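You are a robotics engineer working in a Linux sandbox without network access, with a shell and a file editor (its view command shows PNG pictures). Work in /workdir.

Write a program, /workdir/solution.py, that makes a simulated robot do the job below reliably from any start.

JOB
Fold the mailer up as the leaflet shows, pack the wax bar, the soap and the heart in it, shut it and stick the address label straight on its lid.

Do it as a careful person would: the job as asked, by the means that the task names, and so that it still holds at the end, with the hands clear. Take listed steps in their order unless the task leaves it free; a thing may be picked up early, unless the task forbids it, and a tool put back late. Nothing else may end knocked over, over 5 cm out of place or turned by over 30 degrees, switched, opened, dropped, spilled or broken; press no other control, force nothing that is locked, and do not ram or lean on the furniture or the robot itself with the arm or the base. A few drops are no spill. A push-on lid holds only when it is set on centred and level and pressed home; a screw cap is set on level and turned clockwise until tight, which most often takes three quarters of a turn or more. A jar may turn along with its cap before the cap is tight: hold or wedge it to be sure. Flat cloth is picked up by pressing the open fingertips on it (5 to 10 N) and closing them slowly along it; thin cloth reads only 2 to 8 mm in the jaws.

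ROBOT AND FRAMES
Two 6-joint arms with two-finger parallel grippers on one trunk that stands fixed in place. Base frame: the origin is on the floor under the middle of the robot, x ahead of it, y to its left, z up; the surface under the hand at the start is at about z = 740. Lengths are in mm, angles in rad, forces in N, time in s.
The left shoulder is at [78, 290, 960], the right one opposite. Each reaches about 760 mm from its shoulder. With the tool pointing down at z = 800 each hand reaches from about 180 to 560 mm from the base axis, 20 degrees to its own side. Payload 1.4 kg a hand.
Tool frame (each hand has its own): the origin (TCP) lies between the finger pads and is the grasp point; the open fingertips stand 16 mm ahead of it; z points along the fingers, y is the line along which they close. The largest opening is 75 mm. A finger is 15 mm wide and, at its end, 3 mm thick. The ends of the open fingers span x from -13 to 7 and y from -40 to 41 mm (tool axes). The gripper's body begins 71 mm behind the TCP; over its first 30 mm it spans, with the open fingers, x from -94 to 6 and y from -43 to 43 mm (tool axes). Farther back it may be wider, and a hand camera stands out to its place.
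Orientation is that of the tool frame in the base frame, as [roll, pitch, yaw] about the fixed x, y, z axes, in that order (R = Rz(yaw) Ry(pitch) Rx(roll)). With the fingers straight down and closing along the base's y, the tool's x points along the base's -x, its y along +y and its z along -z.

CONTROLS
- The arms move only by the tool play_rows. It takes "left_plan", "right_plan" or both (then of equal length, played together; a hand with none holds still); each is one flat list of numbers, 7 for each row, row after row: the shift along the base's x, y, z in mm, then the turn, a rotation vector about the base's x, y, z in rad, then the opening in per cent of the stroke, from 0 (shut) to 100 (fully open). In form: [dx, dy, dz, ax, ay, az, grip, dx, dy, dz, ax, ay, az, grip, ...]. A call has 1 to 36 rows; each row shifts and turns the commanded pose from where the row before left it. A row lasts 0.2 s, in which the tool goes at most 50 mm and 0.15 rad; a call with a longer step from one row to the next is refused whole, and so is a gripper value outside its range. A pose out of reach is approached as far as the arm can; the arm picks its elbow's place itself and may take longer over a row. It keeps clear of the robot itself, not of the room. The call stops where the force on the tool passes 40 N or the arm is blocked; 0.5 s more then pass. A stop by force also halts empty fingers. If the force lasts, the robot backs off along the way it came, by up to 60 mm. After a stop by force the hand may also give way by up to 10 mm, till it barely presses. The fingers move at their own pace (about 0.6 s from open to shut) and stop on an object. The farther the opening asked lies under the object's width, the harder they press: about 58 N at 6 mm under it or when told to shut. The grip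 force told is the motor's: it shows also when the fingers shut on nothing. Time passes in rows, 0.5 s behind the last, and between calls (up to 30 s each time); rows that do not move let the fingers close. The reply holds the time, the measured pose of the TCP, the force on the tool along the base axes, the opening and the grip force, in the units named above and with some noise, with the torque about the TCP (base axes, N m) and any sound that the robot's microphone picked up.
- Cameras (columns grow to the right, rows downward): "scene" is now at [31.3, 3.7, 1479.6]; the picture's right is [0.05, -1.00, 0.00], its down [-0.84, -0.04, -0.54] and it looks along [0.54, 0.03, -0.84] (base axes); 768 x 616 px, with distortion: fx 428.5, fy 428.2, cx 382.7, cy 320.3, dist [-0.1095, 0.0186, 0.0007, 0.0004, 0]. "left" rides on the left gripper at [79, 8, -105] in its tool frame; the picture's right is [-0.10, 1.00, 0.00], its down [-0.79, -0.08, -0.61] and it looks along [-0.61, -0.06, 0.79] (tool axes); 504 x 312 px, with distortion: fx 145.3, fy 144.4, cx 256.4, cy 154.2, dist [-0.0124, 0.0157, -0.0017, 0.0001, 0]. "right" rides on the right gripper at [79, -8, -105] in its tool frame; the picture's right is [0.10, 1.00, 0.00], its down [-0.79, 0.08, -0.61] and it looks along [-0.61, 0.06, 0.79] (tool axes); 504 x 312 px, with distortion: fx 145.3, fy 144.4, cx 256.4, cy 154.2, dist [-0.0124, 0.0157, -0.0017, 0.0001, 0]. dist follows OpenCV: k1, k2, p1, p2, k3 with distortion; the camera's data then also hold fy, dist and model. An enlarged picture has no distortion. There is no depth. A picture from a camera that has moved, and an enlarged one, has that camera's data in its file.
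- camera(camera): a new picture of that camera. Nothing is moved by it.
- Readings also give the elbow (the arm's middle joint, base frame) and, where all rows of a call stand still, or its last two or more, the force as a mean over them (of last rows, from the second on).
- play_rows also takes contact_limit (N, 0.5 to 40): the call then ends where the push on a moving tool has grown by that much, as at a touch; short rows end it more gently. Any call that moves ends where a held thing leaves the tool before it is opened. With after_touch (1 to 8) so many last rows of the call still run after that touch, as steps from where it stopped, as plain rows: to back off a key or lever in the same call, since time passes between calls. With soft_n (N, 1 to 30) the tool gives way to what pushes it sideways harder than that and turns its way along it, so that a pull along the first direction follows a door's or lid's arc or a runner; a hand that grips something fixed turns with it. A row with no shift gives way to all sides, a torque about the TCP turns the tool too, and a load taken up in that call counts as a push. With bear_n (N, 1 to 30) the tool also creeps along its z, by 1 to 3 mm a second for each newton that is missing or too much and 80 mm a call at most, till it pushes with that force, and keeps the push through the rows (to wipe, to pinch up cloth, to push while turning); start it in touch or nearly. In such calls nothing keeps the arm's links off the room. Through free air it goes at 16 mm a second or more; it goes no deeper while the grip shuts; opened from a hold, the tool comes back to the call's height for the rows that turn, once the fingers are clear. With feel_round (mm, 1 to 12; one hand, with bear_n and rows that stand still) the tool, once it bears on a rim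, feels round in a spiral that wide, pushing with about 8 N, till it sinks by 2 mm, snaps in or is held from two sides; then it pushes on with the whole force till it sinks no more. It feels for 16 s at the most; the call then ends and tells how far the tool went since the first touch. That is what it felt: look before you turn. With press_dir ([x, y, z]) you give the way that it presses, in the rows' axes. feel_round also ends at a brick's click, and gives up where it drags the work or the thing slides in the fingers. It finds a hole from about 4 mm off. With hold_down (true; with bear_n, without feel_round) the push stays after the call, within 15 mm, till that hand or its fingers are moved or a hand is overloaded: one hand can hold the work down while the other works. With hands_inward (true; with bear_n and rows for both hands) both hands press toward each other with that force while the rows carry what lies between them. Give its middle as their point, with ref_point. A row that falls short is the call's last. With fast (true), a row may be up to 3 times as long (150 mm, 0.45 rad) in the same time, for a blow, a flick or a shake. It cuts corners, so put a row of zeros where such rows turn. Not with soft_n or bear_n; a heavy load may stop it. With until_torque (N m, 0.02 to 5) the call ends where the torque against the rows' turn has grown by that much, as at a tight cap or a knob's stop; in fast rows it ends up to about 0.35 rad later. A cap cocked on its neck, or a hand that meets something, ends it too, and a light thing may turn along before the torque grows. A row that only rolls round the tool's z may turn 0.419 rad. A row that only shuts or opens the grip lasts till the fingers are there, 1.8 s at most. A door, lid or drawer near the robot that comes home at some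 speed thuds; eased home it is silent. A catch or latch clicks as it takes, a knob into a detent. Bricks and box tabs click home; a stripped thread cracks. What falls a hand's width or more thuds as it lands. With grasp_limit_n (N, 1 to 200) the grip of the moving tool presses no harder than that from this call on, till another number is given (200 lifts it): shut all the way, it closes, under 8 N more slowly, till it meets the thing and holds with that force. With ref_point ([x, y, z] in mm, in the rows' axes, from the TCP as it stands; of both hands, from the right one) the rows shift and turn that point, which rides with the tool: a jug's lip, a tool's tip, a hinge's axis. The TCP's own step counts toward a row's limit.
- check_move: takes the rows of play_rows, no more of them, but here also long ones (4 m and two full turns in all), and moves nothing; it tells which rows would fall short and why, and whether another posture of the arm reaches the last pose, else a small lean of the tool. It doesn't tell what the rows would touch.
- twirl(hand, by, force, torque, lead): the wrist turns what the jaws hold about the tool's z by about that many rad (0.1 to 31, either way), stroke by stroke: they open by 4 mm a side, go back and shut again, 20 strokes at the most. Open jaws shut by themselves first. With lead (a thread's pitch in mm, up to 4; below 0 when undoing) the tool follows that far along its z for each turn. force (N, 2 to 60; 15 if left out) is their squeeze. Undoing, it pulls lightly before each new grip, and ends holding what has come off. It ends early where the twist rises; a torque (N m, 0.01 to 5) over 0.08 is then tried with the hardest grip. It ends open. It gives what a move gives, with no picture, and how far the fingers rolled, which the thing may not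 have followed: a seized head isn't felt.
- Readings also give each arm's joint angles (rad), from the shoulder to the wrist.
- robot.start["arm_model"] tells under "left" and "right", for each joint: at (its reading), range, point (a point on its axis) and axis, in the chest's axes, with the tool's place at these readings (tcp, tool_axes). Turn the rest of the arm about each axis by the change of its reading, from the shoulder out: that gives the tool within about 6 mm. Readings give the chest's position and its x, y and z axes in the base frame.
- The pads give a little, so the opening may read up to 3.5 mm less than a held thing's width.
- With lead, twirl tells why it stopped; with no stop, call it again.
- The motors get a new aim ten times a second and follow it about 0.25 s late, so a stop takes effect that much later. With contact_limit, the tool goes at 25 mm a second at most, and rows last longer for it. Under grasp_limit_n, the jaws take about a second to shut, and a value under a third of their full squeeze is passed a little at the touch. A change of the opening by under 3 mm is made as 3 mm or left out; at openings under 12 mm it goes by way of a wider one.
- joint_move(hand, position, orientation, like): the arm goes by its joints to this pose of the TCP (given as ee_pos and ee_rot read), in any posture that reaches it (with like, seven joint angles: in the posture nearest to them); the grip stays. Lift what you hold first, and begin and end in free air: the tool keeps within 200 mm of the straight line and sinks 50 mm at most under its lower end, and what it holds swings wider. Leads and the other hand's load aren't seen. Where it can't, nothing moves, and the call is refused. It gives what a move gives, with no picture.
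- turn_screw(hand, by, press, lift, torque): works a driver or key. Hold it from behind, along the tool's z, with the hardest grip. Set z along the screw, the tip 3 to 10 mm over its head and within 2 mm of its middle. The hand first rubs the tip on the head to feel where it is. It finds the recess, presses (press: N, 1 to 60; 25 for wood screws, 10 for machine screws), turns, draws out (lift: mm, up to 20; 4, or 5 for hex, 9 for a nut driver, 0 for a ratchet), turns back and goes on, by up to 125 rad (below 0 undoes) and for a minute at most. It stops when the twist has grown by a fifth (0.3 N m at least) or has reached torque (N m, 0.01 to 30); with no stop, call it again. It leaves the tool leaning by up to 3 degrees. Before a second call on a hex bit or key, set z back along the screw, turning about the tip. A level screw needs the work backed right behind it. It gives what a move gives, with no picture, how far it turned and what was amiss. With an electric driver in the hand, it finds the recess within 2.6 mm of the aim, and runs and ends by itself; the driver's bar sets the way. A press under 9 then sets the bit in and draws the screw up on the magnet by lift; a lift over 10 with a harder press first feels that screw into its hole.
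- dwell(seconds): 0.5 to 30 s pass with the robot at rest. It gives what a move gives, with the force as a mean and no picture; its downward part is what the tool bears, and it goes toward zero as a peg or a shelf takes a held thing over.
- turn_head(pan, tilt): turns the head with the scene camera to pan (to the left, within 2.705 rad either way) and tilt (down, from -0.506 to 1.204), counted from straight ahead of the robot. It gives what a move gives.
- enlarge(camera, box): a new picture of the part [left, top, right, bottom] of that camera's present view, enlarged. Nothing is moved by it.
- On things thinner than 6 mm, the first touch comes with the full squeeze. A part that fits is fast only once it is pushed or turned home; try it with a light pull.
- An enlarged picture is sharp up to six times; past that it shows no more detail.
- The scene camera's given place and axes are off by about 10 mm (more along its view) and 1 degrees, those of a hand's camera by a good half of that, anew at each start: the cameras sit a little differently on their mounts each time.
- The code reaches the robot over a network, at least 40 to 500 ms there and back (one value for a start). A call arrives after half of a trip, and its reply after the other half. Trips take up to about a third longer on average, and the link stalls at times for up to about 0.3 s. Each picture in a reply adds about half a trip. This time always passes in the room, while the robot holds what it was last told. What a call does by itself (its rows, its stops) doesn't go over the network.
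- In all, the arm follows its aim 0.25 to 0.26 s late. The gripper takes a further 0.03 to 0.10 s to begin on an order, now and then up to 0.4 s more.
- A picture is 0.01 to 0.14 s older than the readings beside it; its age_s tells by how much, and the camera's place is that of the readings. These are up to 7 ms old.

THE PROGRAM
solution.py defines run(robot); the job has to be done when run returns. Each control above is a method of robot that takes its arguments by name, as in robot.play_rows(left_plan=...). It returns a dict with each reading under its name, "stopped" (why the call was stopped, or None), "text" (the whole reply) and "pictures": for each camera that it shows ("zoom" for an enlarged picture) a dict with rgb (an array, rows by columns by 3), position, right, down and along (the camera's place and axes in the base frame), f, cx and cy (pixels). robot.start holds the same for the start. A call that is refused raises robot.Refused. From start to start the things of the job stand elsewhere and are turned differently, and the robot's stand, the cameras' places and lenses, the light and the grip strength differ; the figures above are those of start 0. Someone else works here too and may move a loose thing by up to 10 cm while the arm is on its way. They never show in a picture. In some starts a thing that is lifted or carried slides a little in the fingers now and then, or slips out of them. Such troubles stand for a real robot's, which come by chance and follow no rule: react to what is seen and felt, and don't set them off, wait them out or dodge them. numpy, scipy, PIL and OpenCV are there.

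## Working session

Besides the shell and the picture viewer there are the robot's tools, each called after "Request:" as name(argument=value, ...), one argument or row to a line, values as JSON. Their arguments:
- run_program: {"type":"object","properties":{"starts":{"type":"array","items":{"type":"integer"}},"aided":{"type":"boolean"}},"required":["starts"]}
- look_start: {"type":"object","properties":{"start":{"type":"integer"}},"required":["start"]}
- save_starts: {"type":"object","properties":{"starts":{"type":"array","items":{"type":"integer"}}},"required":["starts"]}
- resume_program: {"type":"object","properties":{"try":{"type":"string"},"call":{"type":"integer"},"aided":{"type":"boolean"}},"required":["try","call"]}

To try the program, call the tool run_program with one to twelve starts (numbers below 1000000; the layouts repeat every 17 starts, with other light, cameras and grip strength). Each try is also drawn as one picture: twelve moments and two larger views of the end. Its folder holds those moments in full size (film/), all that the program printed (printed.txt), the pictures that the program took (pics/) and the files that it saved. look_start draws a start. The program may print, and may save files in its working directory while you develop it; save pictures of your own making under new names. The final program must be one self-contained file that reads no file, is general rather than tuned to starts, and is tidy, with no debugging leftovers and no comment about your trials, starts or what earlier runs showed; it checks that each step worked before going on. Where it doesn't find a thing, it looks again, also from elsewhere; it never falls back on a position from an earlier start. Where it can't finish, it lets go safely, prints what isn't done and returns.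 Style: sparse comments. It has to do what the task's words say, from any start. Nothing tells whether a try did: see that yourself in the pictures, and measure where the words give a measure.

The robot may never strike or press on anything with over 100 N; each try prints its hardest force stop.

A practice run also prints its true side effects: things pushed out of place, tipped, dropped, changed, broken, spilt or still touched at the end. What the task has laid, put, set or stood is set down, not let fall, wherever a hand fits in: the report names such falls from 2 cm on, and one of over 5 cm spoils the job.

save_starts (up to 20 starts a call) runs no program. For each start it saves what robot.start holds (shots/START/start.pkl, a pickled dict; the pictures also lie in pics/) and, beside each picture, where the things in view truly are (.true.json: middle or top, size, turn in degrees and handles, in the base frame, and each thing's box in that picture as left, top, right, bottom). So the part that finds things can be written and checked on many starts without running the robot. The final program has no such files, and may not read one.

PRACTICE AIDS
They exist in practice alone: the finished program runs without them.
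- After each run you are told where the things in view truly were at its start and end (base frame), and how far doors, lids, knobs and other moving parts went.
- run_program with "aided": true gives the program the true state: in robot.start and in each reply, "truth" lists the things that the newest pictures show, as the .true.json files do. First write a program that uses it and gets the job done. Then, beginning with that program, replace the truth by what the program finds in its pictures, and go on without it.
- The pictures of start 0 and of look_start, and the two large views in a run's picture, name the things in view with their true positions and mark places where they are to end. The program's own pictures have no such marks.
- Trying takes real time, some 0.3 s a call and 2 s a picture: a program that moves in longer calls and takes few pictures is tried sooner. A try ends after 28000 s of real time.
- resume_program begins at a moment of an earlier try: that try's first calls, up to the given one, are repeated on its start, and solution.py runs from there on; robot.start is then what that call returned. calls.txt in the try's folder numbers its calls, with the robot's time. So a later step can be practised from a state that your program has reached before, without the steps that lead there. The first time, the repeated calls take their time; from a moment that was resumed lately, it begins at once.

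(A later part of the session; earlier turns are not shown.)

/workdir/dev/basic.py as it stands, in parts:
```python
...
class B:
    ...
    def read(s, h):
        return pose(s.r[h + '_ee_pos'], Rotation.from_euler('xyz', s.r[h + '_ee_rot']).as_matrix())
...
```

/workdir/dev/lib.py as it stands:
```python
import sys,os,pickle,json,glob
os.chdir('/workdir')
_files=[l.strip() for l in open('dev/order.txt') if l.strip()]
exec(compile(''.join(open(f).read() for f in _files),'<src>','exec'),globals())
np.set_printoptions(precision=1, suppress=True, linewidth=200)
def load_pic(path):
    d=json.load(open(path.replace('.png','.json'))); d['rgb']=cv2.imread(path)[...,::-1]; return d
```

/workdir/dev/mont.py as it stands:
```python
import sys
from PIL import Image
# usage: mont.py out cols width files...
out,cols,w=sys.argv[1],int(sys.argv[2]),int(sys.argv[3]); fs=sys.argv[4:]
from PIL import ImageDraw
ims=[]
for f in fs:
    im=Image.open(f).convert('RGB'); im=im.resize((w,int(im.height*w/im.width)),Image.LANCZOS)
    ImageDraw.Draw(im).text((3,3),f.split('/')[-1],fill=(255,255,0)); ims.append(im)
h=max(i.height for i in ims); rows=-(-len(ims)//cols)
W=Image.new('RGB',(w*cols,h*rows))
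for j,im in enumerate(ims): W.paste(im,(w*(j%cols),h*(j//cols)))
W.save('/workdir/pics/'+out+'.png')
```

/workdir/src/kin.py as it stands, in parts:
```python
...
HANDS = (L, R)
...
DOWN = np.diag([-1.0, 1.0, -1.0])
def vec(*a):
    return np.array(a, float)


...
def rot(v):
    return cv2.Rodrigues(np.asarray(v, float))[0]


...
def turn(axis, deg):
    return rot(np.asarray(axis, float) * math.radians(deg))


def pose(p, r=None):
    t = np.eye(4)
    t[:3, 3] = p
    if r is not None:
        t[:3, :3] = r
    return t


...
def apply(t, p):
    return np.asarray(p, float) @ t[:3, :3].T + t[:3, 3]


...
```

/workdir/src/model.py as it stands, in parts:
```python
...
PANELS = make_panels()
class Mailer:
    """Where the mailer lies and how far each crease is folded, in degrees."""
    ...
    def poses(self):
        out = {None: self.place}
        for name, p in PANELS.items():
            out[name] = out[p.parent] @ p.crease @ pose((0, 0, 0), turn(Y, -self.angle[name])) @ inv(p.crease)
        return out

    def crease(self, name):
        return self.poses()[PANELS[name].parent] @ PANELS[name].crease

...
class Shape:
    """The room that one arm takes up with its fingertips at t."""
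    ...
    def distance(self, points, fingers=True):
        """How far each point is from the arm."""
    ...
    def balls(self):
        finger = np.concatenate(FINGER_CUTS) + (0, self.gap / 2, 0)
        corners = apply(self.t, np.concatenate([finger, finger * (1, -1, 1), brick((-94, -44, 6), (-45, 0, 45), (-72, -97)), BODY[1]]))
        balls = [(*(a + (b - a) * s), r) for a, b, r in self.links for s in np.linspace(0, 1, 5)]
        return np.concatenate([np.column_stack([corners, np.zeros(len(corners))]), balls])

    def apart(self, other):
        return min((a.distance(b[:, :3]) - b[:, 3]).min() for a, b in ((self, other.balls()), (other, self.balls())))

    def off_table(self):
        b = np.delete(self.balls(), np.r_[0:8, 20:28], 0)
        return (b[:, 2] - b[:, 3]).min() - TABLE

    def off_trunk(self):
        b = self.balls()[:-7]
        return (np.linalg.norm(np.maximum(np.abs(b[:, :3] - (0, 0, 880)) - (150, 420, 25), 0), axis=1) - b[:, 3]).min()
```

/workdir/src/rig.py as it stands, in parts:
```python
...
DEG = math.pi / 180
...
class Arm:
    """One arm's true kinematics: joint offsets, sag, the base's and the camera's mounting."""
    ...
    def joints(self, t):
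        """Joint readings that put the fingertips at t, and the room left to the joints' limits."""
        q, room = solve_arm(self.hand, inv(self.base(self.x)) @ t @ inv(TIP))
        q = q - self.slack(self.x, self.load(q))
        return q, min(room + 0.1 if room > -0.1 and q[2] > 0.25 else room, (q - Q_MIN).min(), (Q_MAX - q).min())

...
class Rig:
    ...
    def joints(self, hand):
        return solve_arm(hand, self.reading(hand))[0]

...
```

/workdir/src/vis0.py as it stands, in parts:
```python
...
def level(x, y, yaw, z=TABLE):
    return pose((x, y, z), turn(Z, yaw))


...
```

Request:
run_program(
  starts=[4,8],
  aided=true,
)

```text
start 4: the program ran to its end; ended at 89 s after 50 calls; force stops 0; side effects: none; picture: runs/021_start4/film.png
truly, at the start (base frame, mm): mailer middle [386.0, -65.0, 741.0], turned -15.0 degrees; wax bar middle [228.0, 450.0, 748.0], turned -87.0 degrees; mailer inside top [387.0, -61.0, 743.0], turned -15.0 degrees; soap middle [506.0, 306.0, 748.0], turned 0.0 degrees; heart middle [272.0, 283.0, 748.0], turned 176.0 degrees; address label middle [385.0, -379.0, 815.0], turned -63.0 degrees; mailer front wall middle [364.0, -153.0, 741.0], turned to 0.0 degrees (shut 90.0, open 0.0); mailer left lid wing middle [325.0, 137.0, 741.0], turned to 0.0 degrees (shut 90.0, open 0.0); mailer left front ear middle [247.0, -121.0, 741.0], turned to -0.0 degrees (shut 90.0, open 0.0); mailer left outer wall middle [261.0, -33.0, 741.0], turned to -0.0 degrees (shut 90.0, open 0.0); mailer tuck flap middle [453.0, 191.0, 741.0], turned to -0.0 degrees (shut 90.0, open 0.0); mailer left wall top middle [227.0, -24.0, 741.0], turned to 0.0 degrees (shut 90.0, open 0.0); mailer lid middle [431.0, 109.0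, 741.0], turned to -0.0 degrees (shut 90.0, open 0.0); mailer back wall middle [409.0, 23.0, 741.0], turned to -0.0 degrees (shut 90.0, open 0.0); mailer left inner wall middle [194.0, -15.0, 741.0], turned to 0.0 degrees (shut 90.0, open 0.0); mailer left back ear middle [291.0, 52.0, 741.0], turned to 0.0 degrees (shut 90.0, open 0.0)
truly, at the end (base frame, mm): mailer middle [385.0, -31.0, 742.0], turned -1.0 degrees; wax bar middle [228.0, 450.0, 748.0], turned -87.0 degrees; mailer inside top [385.0, -27.0, 743.0], turned -1.0 degrees; soap middle [506.0, 306.0, 748.0], turned 0.0 degrees; heart middle [272.0, 283.0, 748.0], turned 176.0 degrees; address label middle [385.0, -379.0, 815.0], turned -63.0 degrees; mailer front wall middle [383.0, -121.0, 742.0], turned to -0.0 degrees (shut 90.0, open 0.0); mailer lid middle [388.0, 148.0, 741.0], turned to 0.0 degrees (shut 90.0, open 0.0); mailer left lid wing middle [277.0, 151.0, 742.0], turned to 0.0 degrees (shut 90.0, open 0.0); mailer tuck flap middle [389.0, 233.0, 742.0], turned to 0.0 degrees (shut 90.0, open 0.0); mailer right front ear middle [505.0, -122.0, 742.0], turned to 0.0 degrees (shut 90.0, open 0.0); mailer back wall middle [386.0, 59.0, 742.0], turned to 0.0 degrees (shut 90.0, open 0.0); mailer right outer wall middle [515.0, -33.0, 742.0], turned to 0.0 degrees (shut 90.0, open 0.0); mailer left back ear middle [265.0, 60.0, 742.0], turned to 0.0 degrees (shut 90.0, open 0.0); mailer left front ear middle [262.0, -118.0, 742.0], turned to 0.0 degrees (shut 90.0, open 0.0); mailer right wall top middle [550.0, -34.0, 742.0], turned to -0.0 degrees (shut 90.0, open 0.0)
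truly, parts that move: mailer front wall turns from 90 (shut) to 0 (open) degrees: 0 at the start, 0 to 0 on the way, -0 at the end; mailer left lid wing turns from 90 (shut) to 0 (open) degrees: 0 at the start, 0 to 0 on the way, 0 at the end; mailer left front ear turns from 90 (shut) to 0 (open) degrees: -0 at the start, -0 to -0 on the way, 0 at the end; mailer left outer wall turns from 90 (shut) to 0 (open) degrees: -0 at the start, -0 to -0 on the way, -0 at the end; mailer tuck flap turns from 90 (shut) to 0 (open) degrees: -0 at the start, -0 to -0 on the way, 0 at the end; mailer left wall top turns from 90 (shut) to 0 (open) degrees: 0 at the start, 0 to 0 on the way, 0 at the end; mailer lid turns from 90 (shut) to 0 (open) degrees: -0 at the start, -0 to -0 on the way, 0 at the end; mailer back wall turns from 90 (shut) to 0 (open) degrees: -0 at the start, -0 to -0 on the way, 0 at the end

start 8: the program ran to its end; ended at 142 s after 73 calls; force stops 0; side effects: none; picture: runs/021_start8/film.png
truly, at the start (base frame, mm): mailer middle [425.0, 112.0, 741.0], turned 169.0 degrees; wax bar middle [229.0, 258.0, 748.0], turned 154.0 degrees; mailer inside top [424.0, 108.0, 743.0], turned 169.0 degrees; soap middle [326.0, 401.0, 748.0], turned 155.0 degrees; heart middle [485.0, 354.0, 748.0], turned 171.0 degrees; address label middle [312.0, -362.0, 815.0], turned -90.0 degrees; mailer right lid wing middle [282.0, -44.0, 741.0], turned to 0.0 degrees (shut 90.0, open 0.0); mailer right back ear middle [289.0, 47.0, 741.0], turned to 0.0 degrees (shut 90.0, open 0.0); mailer lid middle [391.0, -64.0, 741.0], turned to -0.0 degrees (shut 90.0, open 0.0); mailer back wall middle [408.0, 23.0, 741.0], turned to -0.0 degrees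 (shut 90.0, open 0.0); mailer tuck flap middle [375.0, -148.0, 741.0], turned to -0.0 degrees (shut 90.0, open 0.0); mailer right outer wall middle [298.0, 137.0, 741.0], turned to -0.0 degrees (shut 90.0, open 0.0); mailer right wall top middle [263.0, 143.0, 741.0], turned to 0.0 degrees (shut 90.0, open 0.0); mailer right inner wall middle [230.0, 150.0, 741.0], turned to 0.0 degrees (shut 90.0, open 0.0); mailer right front ear middle [323.0, 222.0, 741.0], turned to -0.0 degrees (shut 90.0, open 0.0); mailer left lid wing middle [499.0, -86.0, 741.0], turned to 0.0 degrees (shut 90.0, open 0.0)
truly, at the end (base frame, mm): mailer middle [403.0, 11.0, 742.0], turned 4.0 degrees; wax bar middle [236.0, 292.0, 748.0], turned -169.0 degrees; mailer inside top [403.0, 15.0, 743.0], turned 4.0 degrees; soap middle [326.0, 401.0, 748.0], turned 155.0 degrees; heart middle [485.0, 354.0, 748.0], turned 171.0 degrees; address label middle [312.0, -362.0, 815.0], turned -90.0 degrees; mailer lid middle [390.0, 190.0, 741.0], turned to -0.0 degrees (shut 90.0, open 0.0); mailer tuck flap middle [384.0, 275.0, 742.0], turned to 0.0 degrees (shut 90.0, open 0.0); mailer front wall middle [410.0, -79.0, 741.0], turned to -0.0 degrees (shut 90.0, open 0.0); mailer left front ear middle [289.0, -87.0, 742.0], turned to 0.0 degrees (shut 90.0, open 0.0); mailer right lid wing middle [500.0, 199.0, 742.0], turned to 0.0 degrees (shut 90.0, open 0.0); mailer left outer wall middle [273.0, 2.0, 742.0], turned to 0.0 degrees (shut 90.0, open 0.0); mailer back wall middle [397.0, 102.0, 742.0], turned to 0.0 degrees (shut 90.0, open 0.0); mailer left wall top middle [239.0, -1.0, 742.0], turned to 0.2 degrees (shut 90.0, open 0.0); mailer left lid wing middle [280.0, 183.0, 742.0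], turned to 0.0 degrees (shut 90.0, open 0.0); mailer right back ear middle [517.0, 109.0, 742.0], turned to 0.1 degrees (shut 90.0, open 0.0)
truly, parts that move: mailer right lid wing turns from 90 (shut) to 0 (open) degrees: 0 at the start, 0 to 0 on the way, 0 at the end; mailer right back ear turns from 90 (shut) to 0 (open) degrees: 0 at the start, 0 to 0.1 on the way, 0.1 at the end; mailer lid turns from 90 (shut) to 0 (open) degrees: -0 at the start, -0 to -0 on the way, -0 at the end; mailer back wall turns from 90 (shut) to 0 (open) degrees: -0 at the start, -0 to -0 on the way, 0 at the end; mailer tuck flap turns from 90 (shut) to 0 (open) degrees: -0 at the start, -0 to -0 on the way, 0 at the end; mailer right outer wall turns from 90 (shut) to 0 (open) degrees: -0 at the start, -0 to -0 on the way, 0 at the end; mailer right wall top turns from 90 (shut) to 0 (open) degrees: 0 at the start, 0 to 0.3 on the way, 0.2 at the end; mailer right inner wall turns from 90 (shut) to 0 (open) degrees: 0 at the start, 0 to 0.1 on the way, 0.1 at the end
```

```bash
cd /workdir && cat runs/021*/log.txt | cut -c1-170
```

```text
187.0 0.94 252 0.2 [388.0 -40.0 -15.0] 
left [0.7 1.2 0.9 0.6 2.  2.5 0.8 1.5 1. ]
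right [1.4 1.  0.7 0.9 1.1 1.7 0.9 0.7 1.2]
plan [388.0 -40.0 -15.0]  -> [390.0 -10.0 0.0]  [-30. 210.] [  30. -105.]
46 stroke L[341.2 207.9 744.3] e[ 3.6 -1.3  1.6] f[-2.1  0.6 -5.1] g0.0 R[ 419.4 -103.8  744. ] e[-13.1  -6.7   1.3] f[ 2.8  3.6 -7. ] g0.0
[386.8 -6.0 -1.4] 
50   snap 0  {} [([385.0, -31.0, 742.0], -1.0, 0)]
CHECKPOINT A call 50 t 88.2
187.0 0.95 268 0.22 [424.0 88.0 168.0] 
left [1.2 0.6 1.  0.9 0.6 0.8 1.  0.6 1.4]
right [1.2 1.2 0.8 0.7 0.6 1.6 0.6 0.8]
plan [424.0 88.0 168.0]  -> [452.4 40.1 99.2]  [150.  30.] [-90. 150.]
44 stroke L[459.7 164.9 744.9] e[-10.4   1.7   2.2] f[ 3.5 -1.6 -6.8] g0.0 R[277.5 -16.6 743.2] e[3.2 3.6 0.5] f[-1.   2.  -4.1] g0.0
plan [457.9 72.9 131.9]  -> [427.7 52.1 131.9]  [105. -75.] [-105.  165.]
49 stroke L[400.5 171.8 743.7] e[-0.   0.5  1. ] f[-1.8 -1.5 -4.4] g0.0 R[ 364.  -143.7  744. ] e[1.9 1.5 1.3] f[-1.9 -1.1 -4.4] g0.0
plan [424.6 49.5 131.9]  -> [426.2 -13.4 47.5]  [135.  75.] [-120.  -15.]
54 stroke L[516.7  71.9 745.8] e[-2.1 -0.8  3.1] f[ 2.3 -2.6 -6.2] g0.0 R[283.8 -63.4 743.6] e[-2.6  2.1  0.9] f[-1.   1.7 -4.3] g0.0
plan [438.5 -12.4 76.1]  -> [392.0 -28.0 0.0]  [ 45. 180.] [-60. -75.]
59 stroke L[466.7 135.8 741.6] e[-34.4  20.   -1.1] f[  7.5  -5.8 -12.7] g0.0 R[274.  -42.1 743.3] e[-1.2  0.3  0.6] f[-0.9  2.  -4.4] g0.0
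plan [418.1 -30.4 30.7]  -> [392.0 -28.0 -0.0]  [ 30. 210.] [ -30. -105.]
64 stroke L[449.6 175.7 744. ] e[-7.9  0.9  1.3] f[ 3.1 -0.9 -5.7] g0.0 R[ 329.7 -116.2  744.1] e[2.5 2.  1.4] f[-2.   1.2 -4.7] g0.0
plan [410.4 -33.4 9.4]  -> [390.0 -10.0 0.0]  [ 30. 210.] [ -30. -105.]
69 stroke L[425.9 208.1 743. ] e[-0.   0.3  0.3] f[ 1.5  1.7 -4.5] g0.0 R[ 346.9 -101.5  744.1] e[2.9 0.7 1.4] f[-2.   1.6 -4.5] g0.0
[400.1 -12.2 3.1] 
73   snap 0  {} [([403.0, 11.0, 742.0], 4.0, 0)]
CHECKPOINT A call 73 t 140.2
```

```bash
cd /workdir && cat >> src/model.py <<'E'


def hand_pose(p, lean_x, lean_y, spin):
    """Fingertips at p, the camera toward the bearing spin, and the wrist then leaned toward x and y, in degrees."""
    return pose(p, rot(vec(-lean_y, lean_x, 0) * DEG) @ turn(Z, spin + 180) @ DOWN)
E
cat > dev/plan.py <<'E'
exec(open('/workdir/dev/lib.py').read())
ARM={h:Arm(h) for h in HANDS}
def margins(hand,place,angles,p,o,gap=0,other=None,sweep=(),near=14,skip=()):
    t=place@hand_pose(p,*o); s=Shape(ARM[hand],t,gap)
    names=[n for n in PANELS if n not in skip]
    dots=np.concatenate([Mailer(place,a).dots(names) for a in (angles,*sweep)]) if not isinstance(angles,np.ndarray) else apply(place,angles)
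    r=np.min([np.linalg.norm(dots-apply(t,(0,k*gap/2,0)),axis=1) for k in (1,-1)],0); k=(r>near)&(r<330)
    d=(s.distance(dots[k])-1.35-np.minimum(8,0.1*r[k]-1)).min()
    b=s.balls()[:-7]
    feeder=(np.maximum(b[:,1]+270,b[:,2]-820)-b[:,3]).min()
    leaflet=(690+0.2*(b[:,2]-740)-b[:,0]-b[:,3]).min()
    ap=s.apart(Shape(ARM[other[0]],place@other[1],other[2] if len(other)>2 else 0)) if other else 99
    return vec(s.room*100-15,d,s.off_table()-8,s.off_trunk()-20,feeder-8,ap-18,leaflet-10)
NAMES='room card table trunk feeder other leaflet'
def solve(hand,places,keys,other=None,fixed=(),w=0.03,opt=True,**kw):
    """keys: (angles,p,o[,gap])"""
    out=[];print(NAMES)
    for i,k in enumerate(keys):
        a,p,o=k[:3]; gap=k[3] if len(k)>3 else 0
        dots=np.concatenate([Mailer(np.eye(4),b).dots([n for n in PANELS if n not in kw.get('skip',())]) for b in (a,*kw.get('sweep',()))])
        def M(x): return np.min([margins(hand,pl,dots,p,x,gap,other,near=kw.get('near',14)) for pl in places],0)
        x=vec(*o)
        if opt and i not in fixed:
            f=lambda x:(np.minimum(M(x),0)**2).sum()+w*w*((x-o)**2).sum()*10
            x=optimize.minimize(f,x,method='Nelder-Mead',options=dict(initial_simplex=np.vstack([x,x+np.eye(3)*10]),xatol=1,fatol=.05,maxfev=150)).x
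        q=np.degrees(ARM[hand].joints(places[0]@hand_pose(p,*x))[0])
        print(np.round(p).astype(int),tuple(int(round(v)) for v in x),np.round(np.minimum(M(x),99)).astype(int),'q',np.round(q).astype(int)); out.append(x)
    return out
def polar(name,angles,r,a,y=0,off=0):
    c=Mailer(np.eye(4),angles).crease(name)
    return apply(c,(r*math.cos(a*DEG)+off*math.sin(a*DEG),y,r*math.sin(a*DEG)-off*math.cos(a*DEG)))
A=[level(385,-20,-4),level(385,0,4),level(435,-10,0)]
E
cat > dev/p1.py <<'E'
exec(open('/workdir/dev/plan.py').read())
sw=[{'back':a,'lid':12} for a in (90,110,128)]
o=solve(R,A,[({},vec(-25,-25,2.7),(0,-45,180))],sweep=sw)[0]
H=(R,hand_pose((-25,-25,2.7),*o))
def on(a,lid,r,x=-30):
    ang={'back':a,'lid':lid}; P=Mailer(np.eye(4),ang).poses()
    return ang,apply(P['back' if r<63 else 'lid' if r<178 else 'tuck'],(x,59+r,-2))
solve(L,A,[({},vec(-30,296,0),(0,3,180)),(*on(5,3,236),(-5,25,180)),(*on(11,7,236),(-20,50,180)),(*on(17,9,236),(-35,65,180)),(*on(22,11,190),(-35,70,180)),(*on(30,11,150),(-30,70,180)),(*on(45,11,115),(-25,65,180)),(*on(60,11,90),(-15,55,180)),(*on(80,8,68),(-10,45,180)),(*on(100,0,56),(0,30,180)),(*on(125,0,55),(0,10,180))],H)
E
python3 dev/p1.py
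```

```text
room card table trunk feeder other leaflet
[-25 -25   3] (-1, -48, 179) [60  0 10 85 33 81 99] q [ 20  43 122 -10  47  34]
room card table trunk feeder other leaflet
[-30 296   0] (0, 3, 180) [75  4 41 65 99 99 99] q [  3  37 111  32  87  -1]
[-30 294  28] (-5, 25, 180) [71  4 58 51 99 99 99] q [ -8  34 112  34  64 -12]
[-30 286  64] (-20, 50, 180) [44  7 63 23 99 99 99] q [-20  32 118  32  36 -25]
[-30 276  93] (-35, 65, 180) [ 9  5 47  8 99 99 99] q [-25  32 126  23  16 -29]
[-30 226  91] (-32, 73, 188) [ 0 -1 52 16 99 99 99] q [-17  35 132  -2  10   0]
[-30 181  87] (-30, 78, 201) [-2 -5 43 26 99 99 99] q [ -9  45 140 -56  10  50]
[-30 135  87] (-24, 71, 180) [18  0 52 30 99 99 99] q [  1  34 141 -41  21  29]
[-30 102  80] (-15, 57, 180) [39  0 71 44 99 94 99] q [ 11  27 133 -11  37  23]
[-30  73  68] (-10, 45, 180) [56  5 78 56 99 72 99] q [ 20  27 124   2  50  25]
[-30  53  57] (0, 30, 180) [84  2 85 78 99 57 99] q [ 27  35 105  27  62  26]
[-30  30  48] (0, 10, 180) [52  3 87 83 99 32 99] q [37 42 88 44 82 33]
```

```bash
cd /workdir; ls; cat dev/order.txt; wc -l src/*.py dev/*.py; cat dev/b.sh dev/l.sh
```

```text
__pycache__
dev
pics
runs
shots
solution.py
src
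start0
src/kin.py
src/vis0.py
src/blank.py
src/rig.py
src/model.py
src/track.py
src/calib.py
src/slide.py
   10 src/blank.py
   48 src/calib.py
  100 src/kin.py
  137 src/model.py
  239 src/rig.py
  124 src/slide.py
  129 src/track.py
  161 src/vis0.py
   61 dev/basic.py
   31 dev/cal1.py
   31 dev/cal2.py
   64 dev/dev.py
   14 dev/e1.py
   18 dev/e10.py
   26 dev/e2.py
   20 dev/e3.py
   21 dev/e4.py
   18 dev/e5.py
   27 dev/e6.py
   15 dev/e7.py
   17 dev/e8.py
   12 dev/e9.py
   42 dev/geo.py
    4 dev/half.py
    7 dev/lib.py
   13 dev/mont.py
    8 dev/p1.py
   32 dev/plan.py
    6 dev/t1.py
   10 dev/t2.py
    8 dev/t3.py
   14 dev/t4.py
   14 dev/t_kin.py
   16 dev/top.py
 1497 total
#!/bin/bash
cd /workdir; cat $(cat dev/order.txt) dev/dev.py "$@" > solution.py; python3 -m py_compile solution.py
#!/bin/bash
# last run: log + montage of snaps.  l.sh cols width [glob]
cd /workdir; d=$(ls -d runs/* | tail -1); echo $d; cut -c1-230 $d/log.txt; python3 dev/mont.py a ${1:-4} ${2:-400} $d/${3:-s*}.jpg
```

```bash
cd /workdir; cat src/kin.py src/rig.py
```

```text
import math
import time

import cv2
import numpy as np
from scipy import ndimage, optimize, spatial
from scipy.spatial.transform import Rotation

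L, R = "left", "right"
HANDS = (L, R)
SIDE = {L: 1.0, R: -1.0}
X, Y, Z = np.eye(3)
DOWN = np.diag([-1.0, 1.0, -1.0])


def vec(*a):
    return np.array(a, float)


def unit(v):
    return np.asarray(v, float) / np.linalg.norm(v)


def rot(v):
    return cv2.Rodrigues(np.asarray(v, float))[0]


def rotvec(m):
    return Rotation.from_matrix(m).as_rotvec()


def turn(axis, deg):
    return rot(np.asarray(axis, float) * math.radians(deg))


def pose(p, r=None):
    t = np.eye(4)
    t[:3, 3] = p
    if r is not None:
        t[:3, :3] = r
    return t


def inv(t):
    return pose(-t[:3, :3].T @ t[:3, 3], t[:3, :3].T)


def apply(t, p):
    return np.asarray(p, float) @ t[:3, :3].T + t[:3, 3]


def nudge(v):
    return pose(v[:3], rot(v[3:6]))


def wrap(deg):
    return (deg + 180.0) % 360.0 - 180.0


Q_REF = vec(0, 0, math.pi / 2, math.pi / 2, math.pi / 2, 0)
Q_MIN = vec(-2.583, -1.535, 0.035, -1.535, 0.035, -2.059)
Q_MAX = vec(3.019, 2.059, 3.054, 1.535, 3.106, 2.059)


def chain(hand, q):
    """Tool pose, joint points and joint axes for the six joint angles."""
    s = SIDE[hand]
    y = 300.0 * s
    points = vec((60, y, 919), (80, y, 960), (80, y, 1224), (325, y, 1284), (325, y, 1210), (325, y, 1174.7))
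    axes = vec(-s * Z, Y, Y, Y, s * X, s * Z)
    t = np.eye(4)
    for j in range(6):
        r = rot(axes[j] * (q[j] - Q_REF[j]))
        step = pose(points[j] - r @ points[j], r)
        points[j], axes[j] = apply(t, points[j]), t[:3, :3] @ axes[j]
        t = t @ step
    return t @ pose((281, y, 1043.7), DOWN), points, axes


def solve_arm(hand, t):
    """Joint angles for a tool pose, and the least distance to a joint limit (below 0: out of reach)."""
    s = SIDE[hand]
    w = apply(t, (-44, 0, -166.3)) - vec(60, 300 * s, 960)
    az = math.atan2(w[1], w[0])
    r = rot(-az * Z) @ t[:3, :3]
    side = math.asin(np.clip(r[1, 2], -1, 1))
    pitch = math.atan2(-r[0, 2], -r[2, 2])
    m = (rot(pitch * Y) @ rot(side * X)).T @ r @ DOWN
    roll = math.atan2(m[1, 0], m[0, 0])
    u = math.hypot(w[0], w[1]) - 20 + 74 * math.sin(pitch)
    v = w[2] + 74 * math.cos(pitch)
    a, b, d = 264.0, math.hypot(245, 60), math.hypot(u, v)
    c = (a * a + b * b - d * d) / (2 * a * b)
    inner = math.acos(np.clip(c, -1, 1))
    q2 = math.atan2(u, v) - math.asin(np.clip(b * math.sin(inner) / d, -1, 1))
    q3 = math.pi / 2 + math.pi / 2 + math.atan2(60, 245) - inner
    q4 = math.pi / 2 + pitch - q2 - (q3 - math.pi / 2)
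    q = vec(-s * az, q2, q3, q4, math.pi / 2 + s * side, s * roll)
    room = min((q - Q_MIN).min(), (Q_MAX - q).min(), (a + b - d) / 100)
    return q, room


# Hand poses are those of the fingertips' end, 16 mm ahead of the TCP.
TIP = pose((0, 0, 16.0))
DEG = math.pi / 180
PARK = {h: pose((240, 450 * SIDE[h], 960), turn(Z, 35 * SIDE[h]) @ DOWN) for h in HANDS}


class GiveUp(Exception):
    pass


def frame(z, y):
    z = unit(z)
    y = unit(y - z * np.dot(y, z))
    return np.column_stack([np.cross(y, z), y, z])


def blend(a, b, s):
    return pose(a[:3, 3] * (1 - s) + b[:3, 3] * s, rot(rotvec(b[:3, :3] @ a[:3, :3].T) * s) @ a[:3, :3])


def shifted(t, d):
    return pose(t[:3, 3] + d, t[:3, :3])


class Arm:
    """One arm's true kinematics: joint offsets, sag, the base's and the camera's mounting."""

    SPREAD = vec(1, 2, 2, 5, 2, 1.5, 25, 6, 10, 1, 1, 1, 5, 5, 5, 0.7, 0.7, 0.7, 0.1, 0.1, 0.3, 0.5)
    EXPECTED = np.concatenate([np.zeros(18), (0.03, -0.05, 0.5, 1.0)])

    def __init__(self, hand):
        self.hand = hand
        self.x = self.EXPECTED.copy()
        self.mount = None
        self.shots = []
        self.tip_ray = None

    def load(self, q):
        t, p, a = chain(self.hand, q)
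        masses = ((1.2, (p[1] + p[2]) / 2), (1.0, (p[2] + p[3]) / 2), (0.45, p[4]), (0.4, p[5]), (0.7, apply(t, (-40, 0, -90))))
        m, c = vec(*[m for m, _ in masses]), vec(*[c for _, c in masses])
        return vec(*[9.81e-3 * np.cross(m[j - 1:] @ (c[j - 1:] - p[j]), -Z) @ a[j] for j in range(1, 5)])

    def base(self, x):
        foot = pose((60, 300 * SIDE[self.hand], 919))
        return foot @ nudge(np.concatenate([x[6:9], x[9:12] * DEG])) @ inv(foot)

    def slack(self, x, load):
        return (x[:6] + np.concatenate([[0], x[18:22] * load, [0]])) * DEG

    def tip(self, q, x=None, load=None):
        x = self.x if x is None else x
        return self.base(x) @ chain(self.hand, q + self.slack(x, self.load(q) if load is None else load))[0] @ TIP

    def lens(self, x=None):
        x = self.x if x is None else x
        return self.mount @ nudge(np.concatenate([x[12:15], x[15:18] * DEG]))

    def joints(self, t):
        """Joint readings that put the fingertips at t, and the room left to the joints' limits."""
        q, room = solve_arm(self.hand, inv(self.base(self.x)) @ t @ inv(TIP))
        q = q - self.slack(self.x, self.load(q))
        return q, min(room + 0.1 if room > -0.1 and q[2] > 0.25 else room, (q - Q_MIN).min(), (Q_MAX - q).min())

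    def lever(self, q):
        """Joint torques in N m for each newton that the fingertips exert."""
        t, p, a = chain(self.hand, q)
        return np.cross(a, (t @ TIP)[:3, 3] - p) / 1000

    def fit(self):
        def error(x):
            lens, out = self.lens(x), [0.5 * (x - self.EXPECTED) / self.SPREAD]
            for q, load, seen, _ in self.shots:
                t, s = self.tip(q, x, load), seen @ inv(lens)
                out += [t[:3, 3] - s[:3, 3], cv2.Rodrigues(t[:3, :3] @ s[:3, :3].T)[0].ravel() * 3 / DEG]
            if self.tip_ray is not None:
                v = apply(inv(lens), (5.5, 0, 0))
                out.append((v[:2] - self.tip_ray * v[2]) * (3, 1))
            return np.concatenate(out)

        fit = optimize.least_squares(error, self.x, loss="soft_l1", x_scale=self.SPREAD, max_nfev=12)
        self.x = fit.x
        return np.linalg.norm(fit.fun[22:22 + 6 * len(self.shots)].reshape(-1, 6), axis=1)


class Way:
    """A point on a hand's path: the fingertips' pose, the gap of the jaws and the force to exert."""

    def __init__(self, t=None, gap=None, force=(0, 0, 0)):
        self.t, self.gap, self.force = t, gap, np.asarray(force, float)

    def after(self, last):
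        return Way(last.t if self.t is None else self.t, last.gap if self.gap is None else self.gap, self.force)


class Rig:
    """Moves both hands to true poses and takes pictures whose cameras are placed truly."""

    GAIN = vec(80, 80, 80, 10, 10, 10)
    STICTION = vec(0.2, 0.3, 0.3, 0.22, 0.2, 0.2) * DEG

    def __init__(self, robot):
        self.robot = robot
        self.reply = robot.start
        self.arm = {h: Arm(h) for h in HANDS}
        self.way, self.sent, self.aim, self.lead = {}, {}, {}, {}
        self.scene_fix = np.eye(4)
        self.scene = None
        self.sounds = ""
        for h in HANDS:
            self.rest(h, self.width(h))
            self.arm[h].mount = inv(self.reading(h) @ TIP) @ View(robot.start["pictures"][h]).given

    def rest(self, hand, gap):
        self.way[hand], self.sent[hand] = Way(self.at(hand), gap), self.reading(hand)
        self.aim[hand], self.lead[hand] = self.joints(hand), np.zeros(6)

    def reading(self, hand):
        return pose(self.reply[hand + "_ee_pos"], Rotation.from_euler("xyz", self.reply[hand + "_ee_rot"]).as_matrix())

    def joints(self, hand):
        return solve_arm(hand, self.reading(hand))[0]

    def at(self, hand):
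        return self.arm[hand].tip(self.joints(hand))

    def tip(self, hand):
        return self.at(hand)[:3, 3]

    def width(self, hand):
        return self.reply[hand + "_grip_width"]

    def force(self, hand):
        """What the fingertips exert, from how far the joints trail their aim."""
        q = self.joints(hand)
        return np.linalg.lstsq(self.arm[hand].lever(q) / self.GAIN[:, None], self.aim[hand] - q, rcond=None)[0]

    def legs(self, paths):
        paths = {h: p if isinstance(p, list) else [p] for h, p in paths.items() if p is not None}
        here = {h: self.way[h] for h in paths}
        for i in range(max(map(len, paths.values()))):
            ways = {h: p[min(i, len(p) - 1)] for h, p in paths.items()}
            there = {h: (w if isinstance(w, Way) else Way(w)).after(here[h]) for h, w in ways.items()}
            yield here, there
            here = there

    def move(self, paths, step=30.0, **options):
        """Goes straight from point to point of each hand's path, by step mm a row. Tells whether it got to the end."""
        rows = []
        for here, there in self.legs(paths):
            n = max(max(np.linalg.norm(b.t[:3, 3] - here[h].t[:3, 3]) / step, np.linalg.norm(b.force - here[h].force) / 3,
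                        np.linalg.norm(rotvec(b.t[:3, :3] @ here[h].t[:3, :3].T)) / min(0.13, 0.03 + 0.007 * step))
                    for h, b in there.items())
            n = max(1, math.ceil(n - 1e-6))
            for s in np.arange(1, n + 1) / n:
                rows.append({h: Way(blend(here[h].t, b.t, s), here[h].gap * (1 - s) + b.gap * s, here[h].force * (1 - s) + b.force * s)
                             for h, b in there.items()})
        return self.play(rows, **options)

    def travel(self, paths):
        """Goes through free air from point to point by the joints, so that every pose on the way can be reached."""
        rows = []
        for here, there in self.legs(paths):
            ends = {h: [np.clip(self.arm[h].joints(w[h].t)[0], Q_MIN + 0.02, Q_MAX - 0.02) for w in (here, there)] for h in here}
            n = math.ceil(max(np.abs((b - a) / (0.09, 0.1, 0.1, 0.12, 0.12, 0.13)).max() for a, b in ends.values()) + 1e-6)
            for s in np.arange(1, n + 1) / n:
                rows.append({h: Way(self.arm[h].tip(a + (b - a) * s), there[h].gap) for h, (a, b) in ends.items()})
        return self.play(rows)

    def play(self, rows, **options):
        hands, steps = list(rows[0]), []
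        sent, aim, lead = dict(self.sent), dict(self.aim), dict(self.lead)
        for row in rows:
            last, d = dict(sent), {}
            for h, way in row.items():
                q = self.arm[h].joints(way.t)[0]
                q = q + self.arm[h].lever(q) @ way.force / self.GAIN
                aim[h], lead[h] = q, np.clip(lead[h] + 2 * (q - aim[h]), -self.STICTION, self.STICTION)
                sent[h] = chain(h, q + lead[h])[0]
                d[h] = np.concatenate([sent[h][:3, 3] - last[h][:3, 3], rotvec(sent[h][:3, :3] @ last[h][:3, :3].T)])
            n = math.ceil(max(max(np.linalg.norm(v[:3]) / 49, np.linalg.norm(v[3:]) / 0.147, 1e-3) for v in d.values()))
            steps += [{h: (d[h] / n, row[h], blend(last[h], sent[h], (k + 1) / n), aim[h], lead[h]) for h in hands} for k in range(n)]
        for i in range(0, len(steps), 36):
            part = steps[i:i + 36]
            plans = {h + "_plan": [float(v) for s in part for v in (*s[h][0], np.clip(s[h][1].gap / 0.75, 0, 100))] for h in hands}
            self.heard(self.robot.play_rows(**plans, **options))
            for h in hands:
                _, self.way[h], self.sent[h], self.aim[h], self.lead[h] = part[-1][h]
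            if self.reply["stopped"] or "out of reach" in self.reply["text"]:
                for h in hands:
                    self.rest(h, self.way[h].gap)
                return False
        return True

    def settle(self, hand, target, within=1.0, axes=np.eye(3), tries=3):
        """Shifts the aim until the fingertips are at the target along the given axes."""
        for _ in range(tries):
            miss = (target - self.tip(hand)) @ axes.T @ axes
            if np.linalg.norm(miss) < within:
                break
            way = self.way[hand]
            self.move({hand: Way(shifted(way.t, 0.8 * miss), force=way.force)})

    def heard(self, reply):
        self.reply = reply
        self.sounds += " ".join(s for s in reply["text"].split("\n") if "click" in s or "thud" in s)

    def grip(self, hand, gap, **options):
        self.move({hand: Way(gap=gap, force=self.way[hand].force)}, **options)

    def scene_view(self):
        self.scene = View(self.robot.camera(camera="scene")["pictures"]["scene"])
        self.scene.pose = self.scene.given @ self.scene_fix
        return self.scene

    def close_up(self, point, radius):
        s = self.scene
        uv = s.project(point)
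        half = radius * s.f[0] / np.linalg.norm(point - s.pose[:3, 3]) * vec(1, s.h / s.w)
        box = np.clip(np.concatenate([uv - half, uv + half]), 0, (s.w, s.h, s.w, s.h))
        view = View(self.robot.enlarge(camera="scene", box=[int(v) for v in box])["pictures"]["zoom"])
        view.pose = s.pose
        return view

    def hand_view(self, hand, box=None):
        if box is None:
            view = View(self.robot.camera(camera=hand)["pictures"][hand])
        else:
            view = View(self.robot.enlarge(camera=hand, box=box)["pictures"]["zoom"])
        view.pose = self.at(hand) @ self.arm[hand].lens()
        return view

    def look_at(self, point):
        d = point - vec(30, 0, 1480)
        pan, tilt = math.atan2(d[1], d[0]), math.atan2(-d[2], math.hypot(d[0], d[1]))
        self.heard(self.robot.turn_head(pan=pan, tilt=min(tilt, 1.2)))
        return self.scene_view()
```

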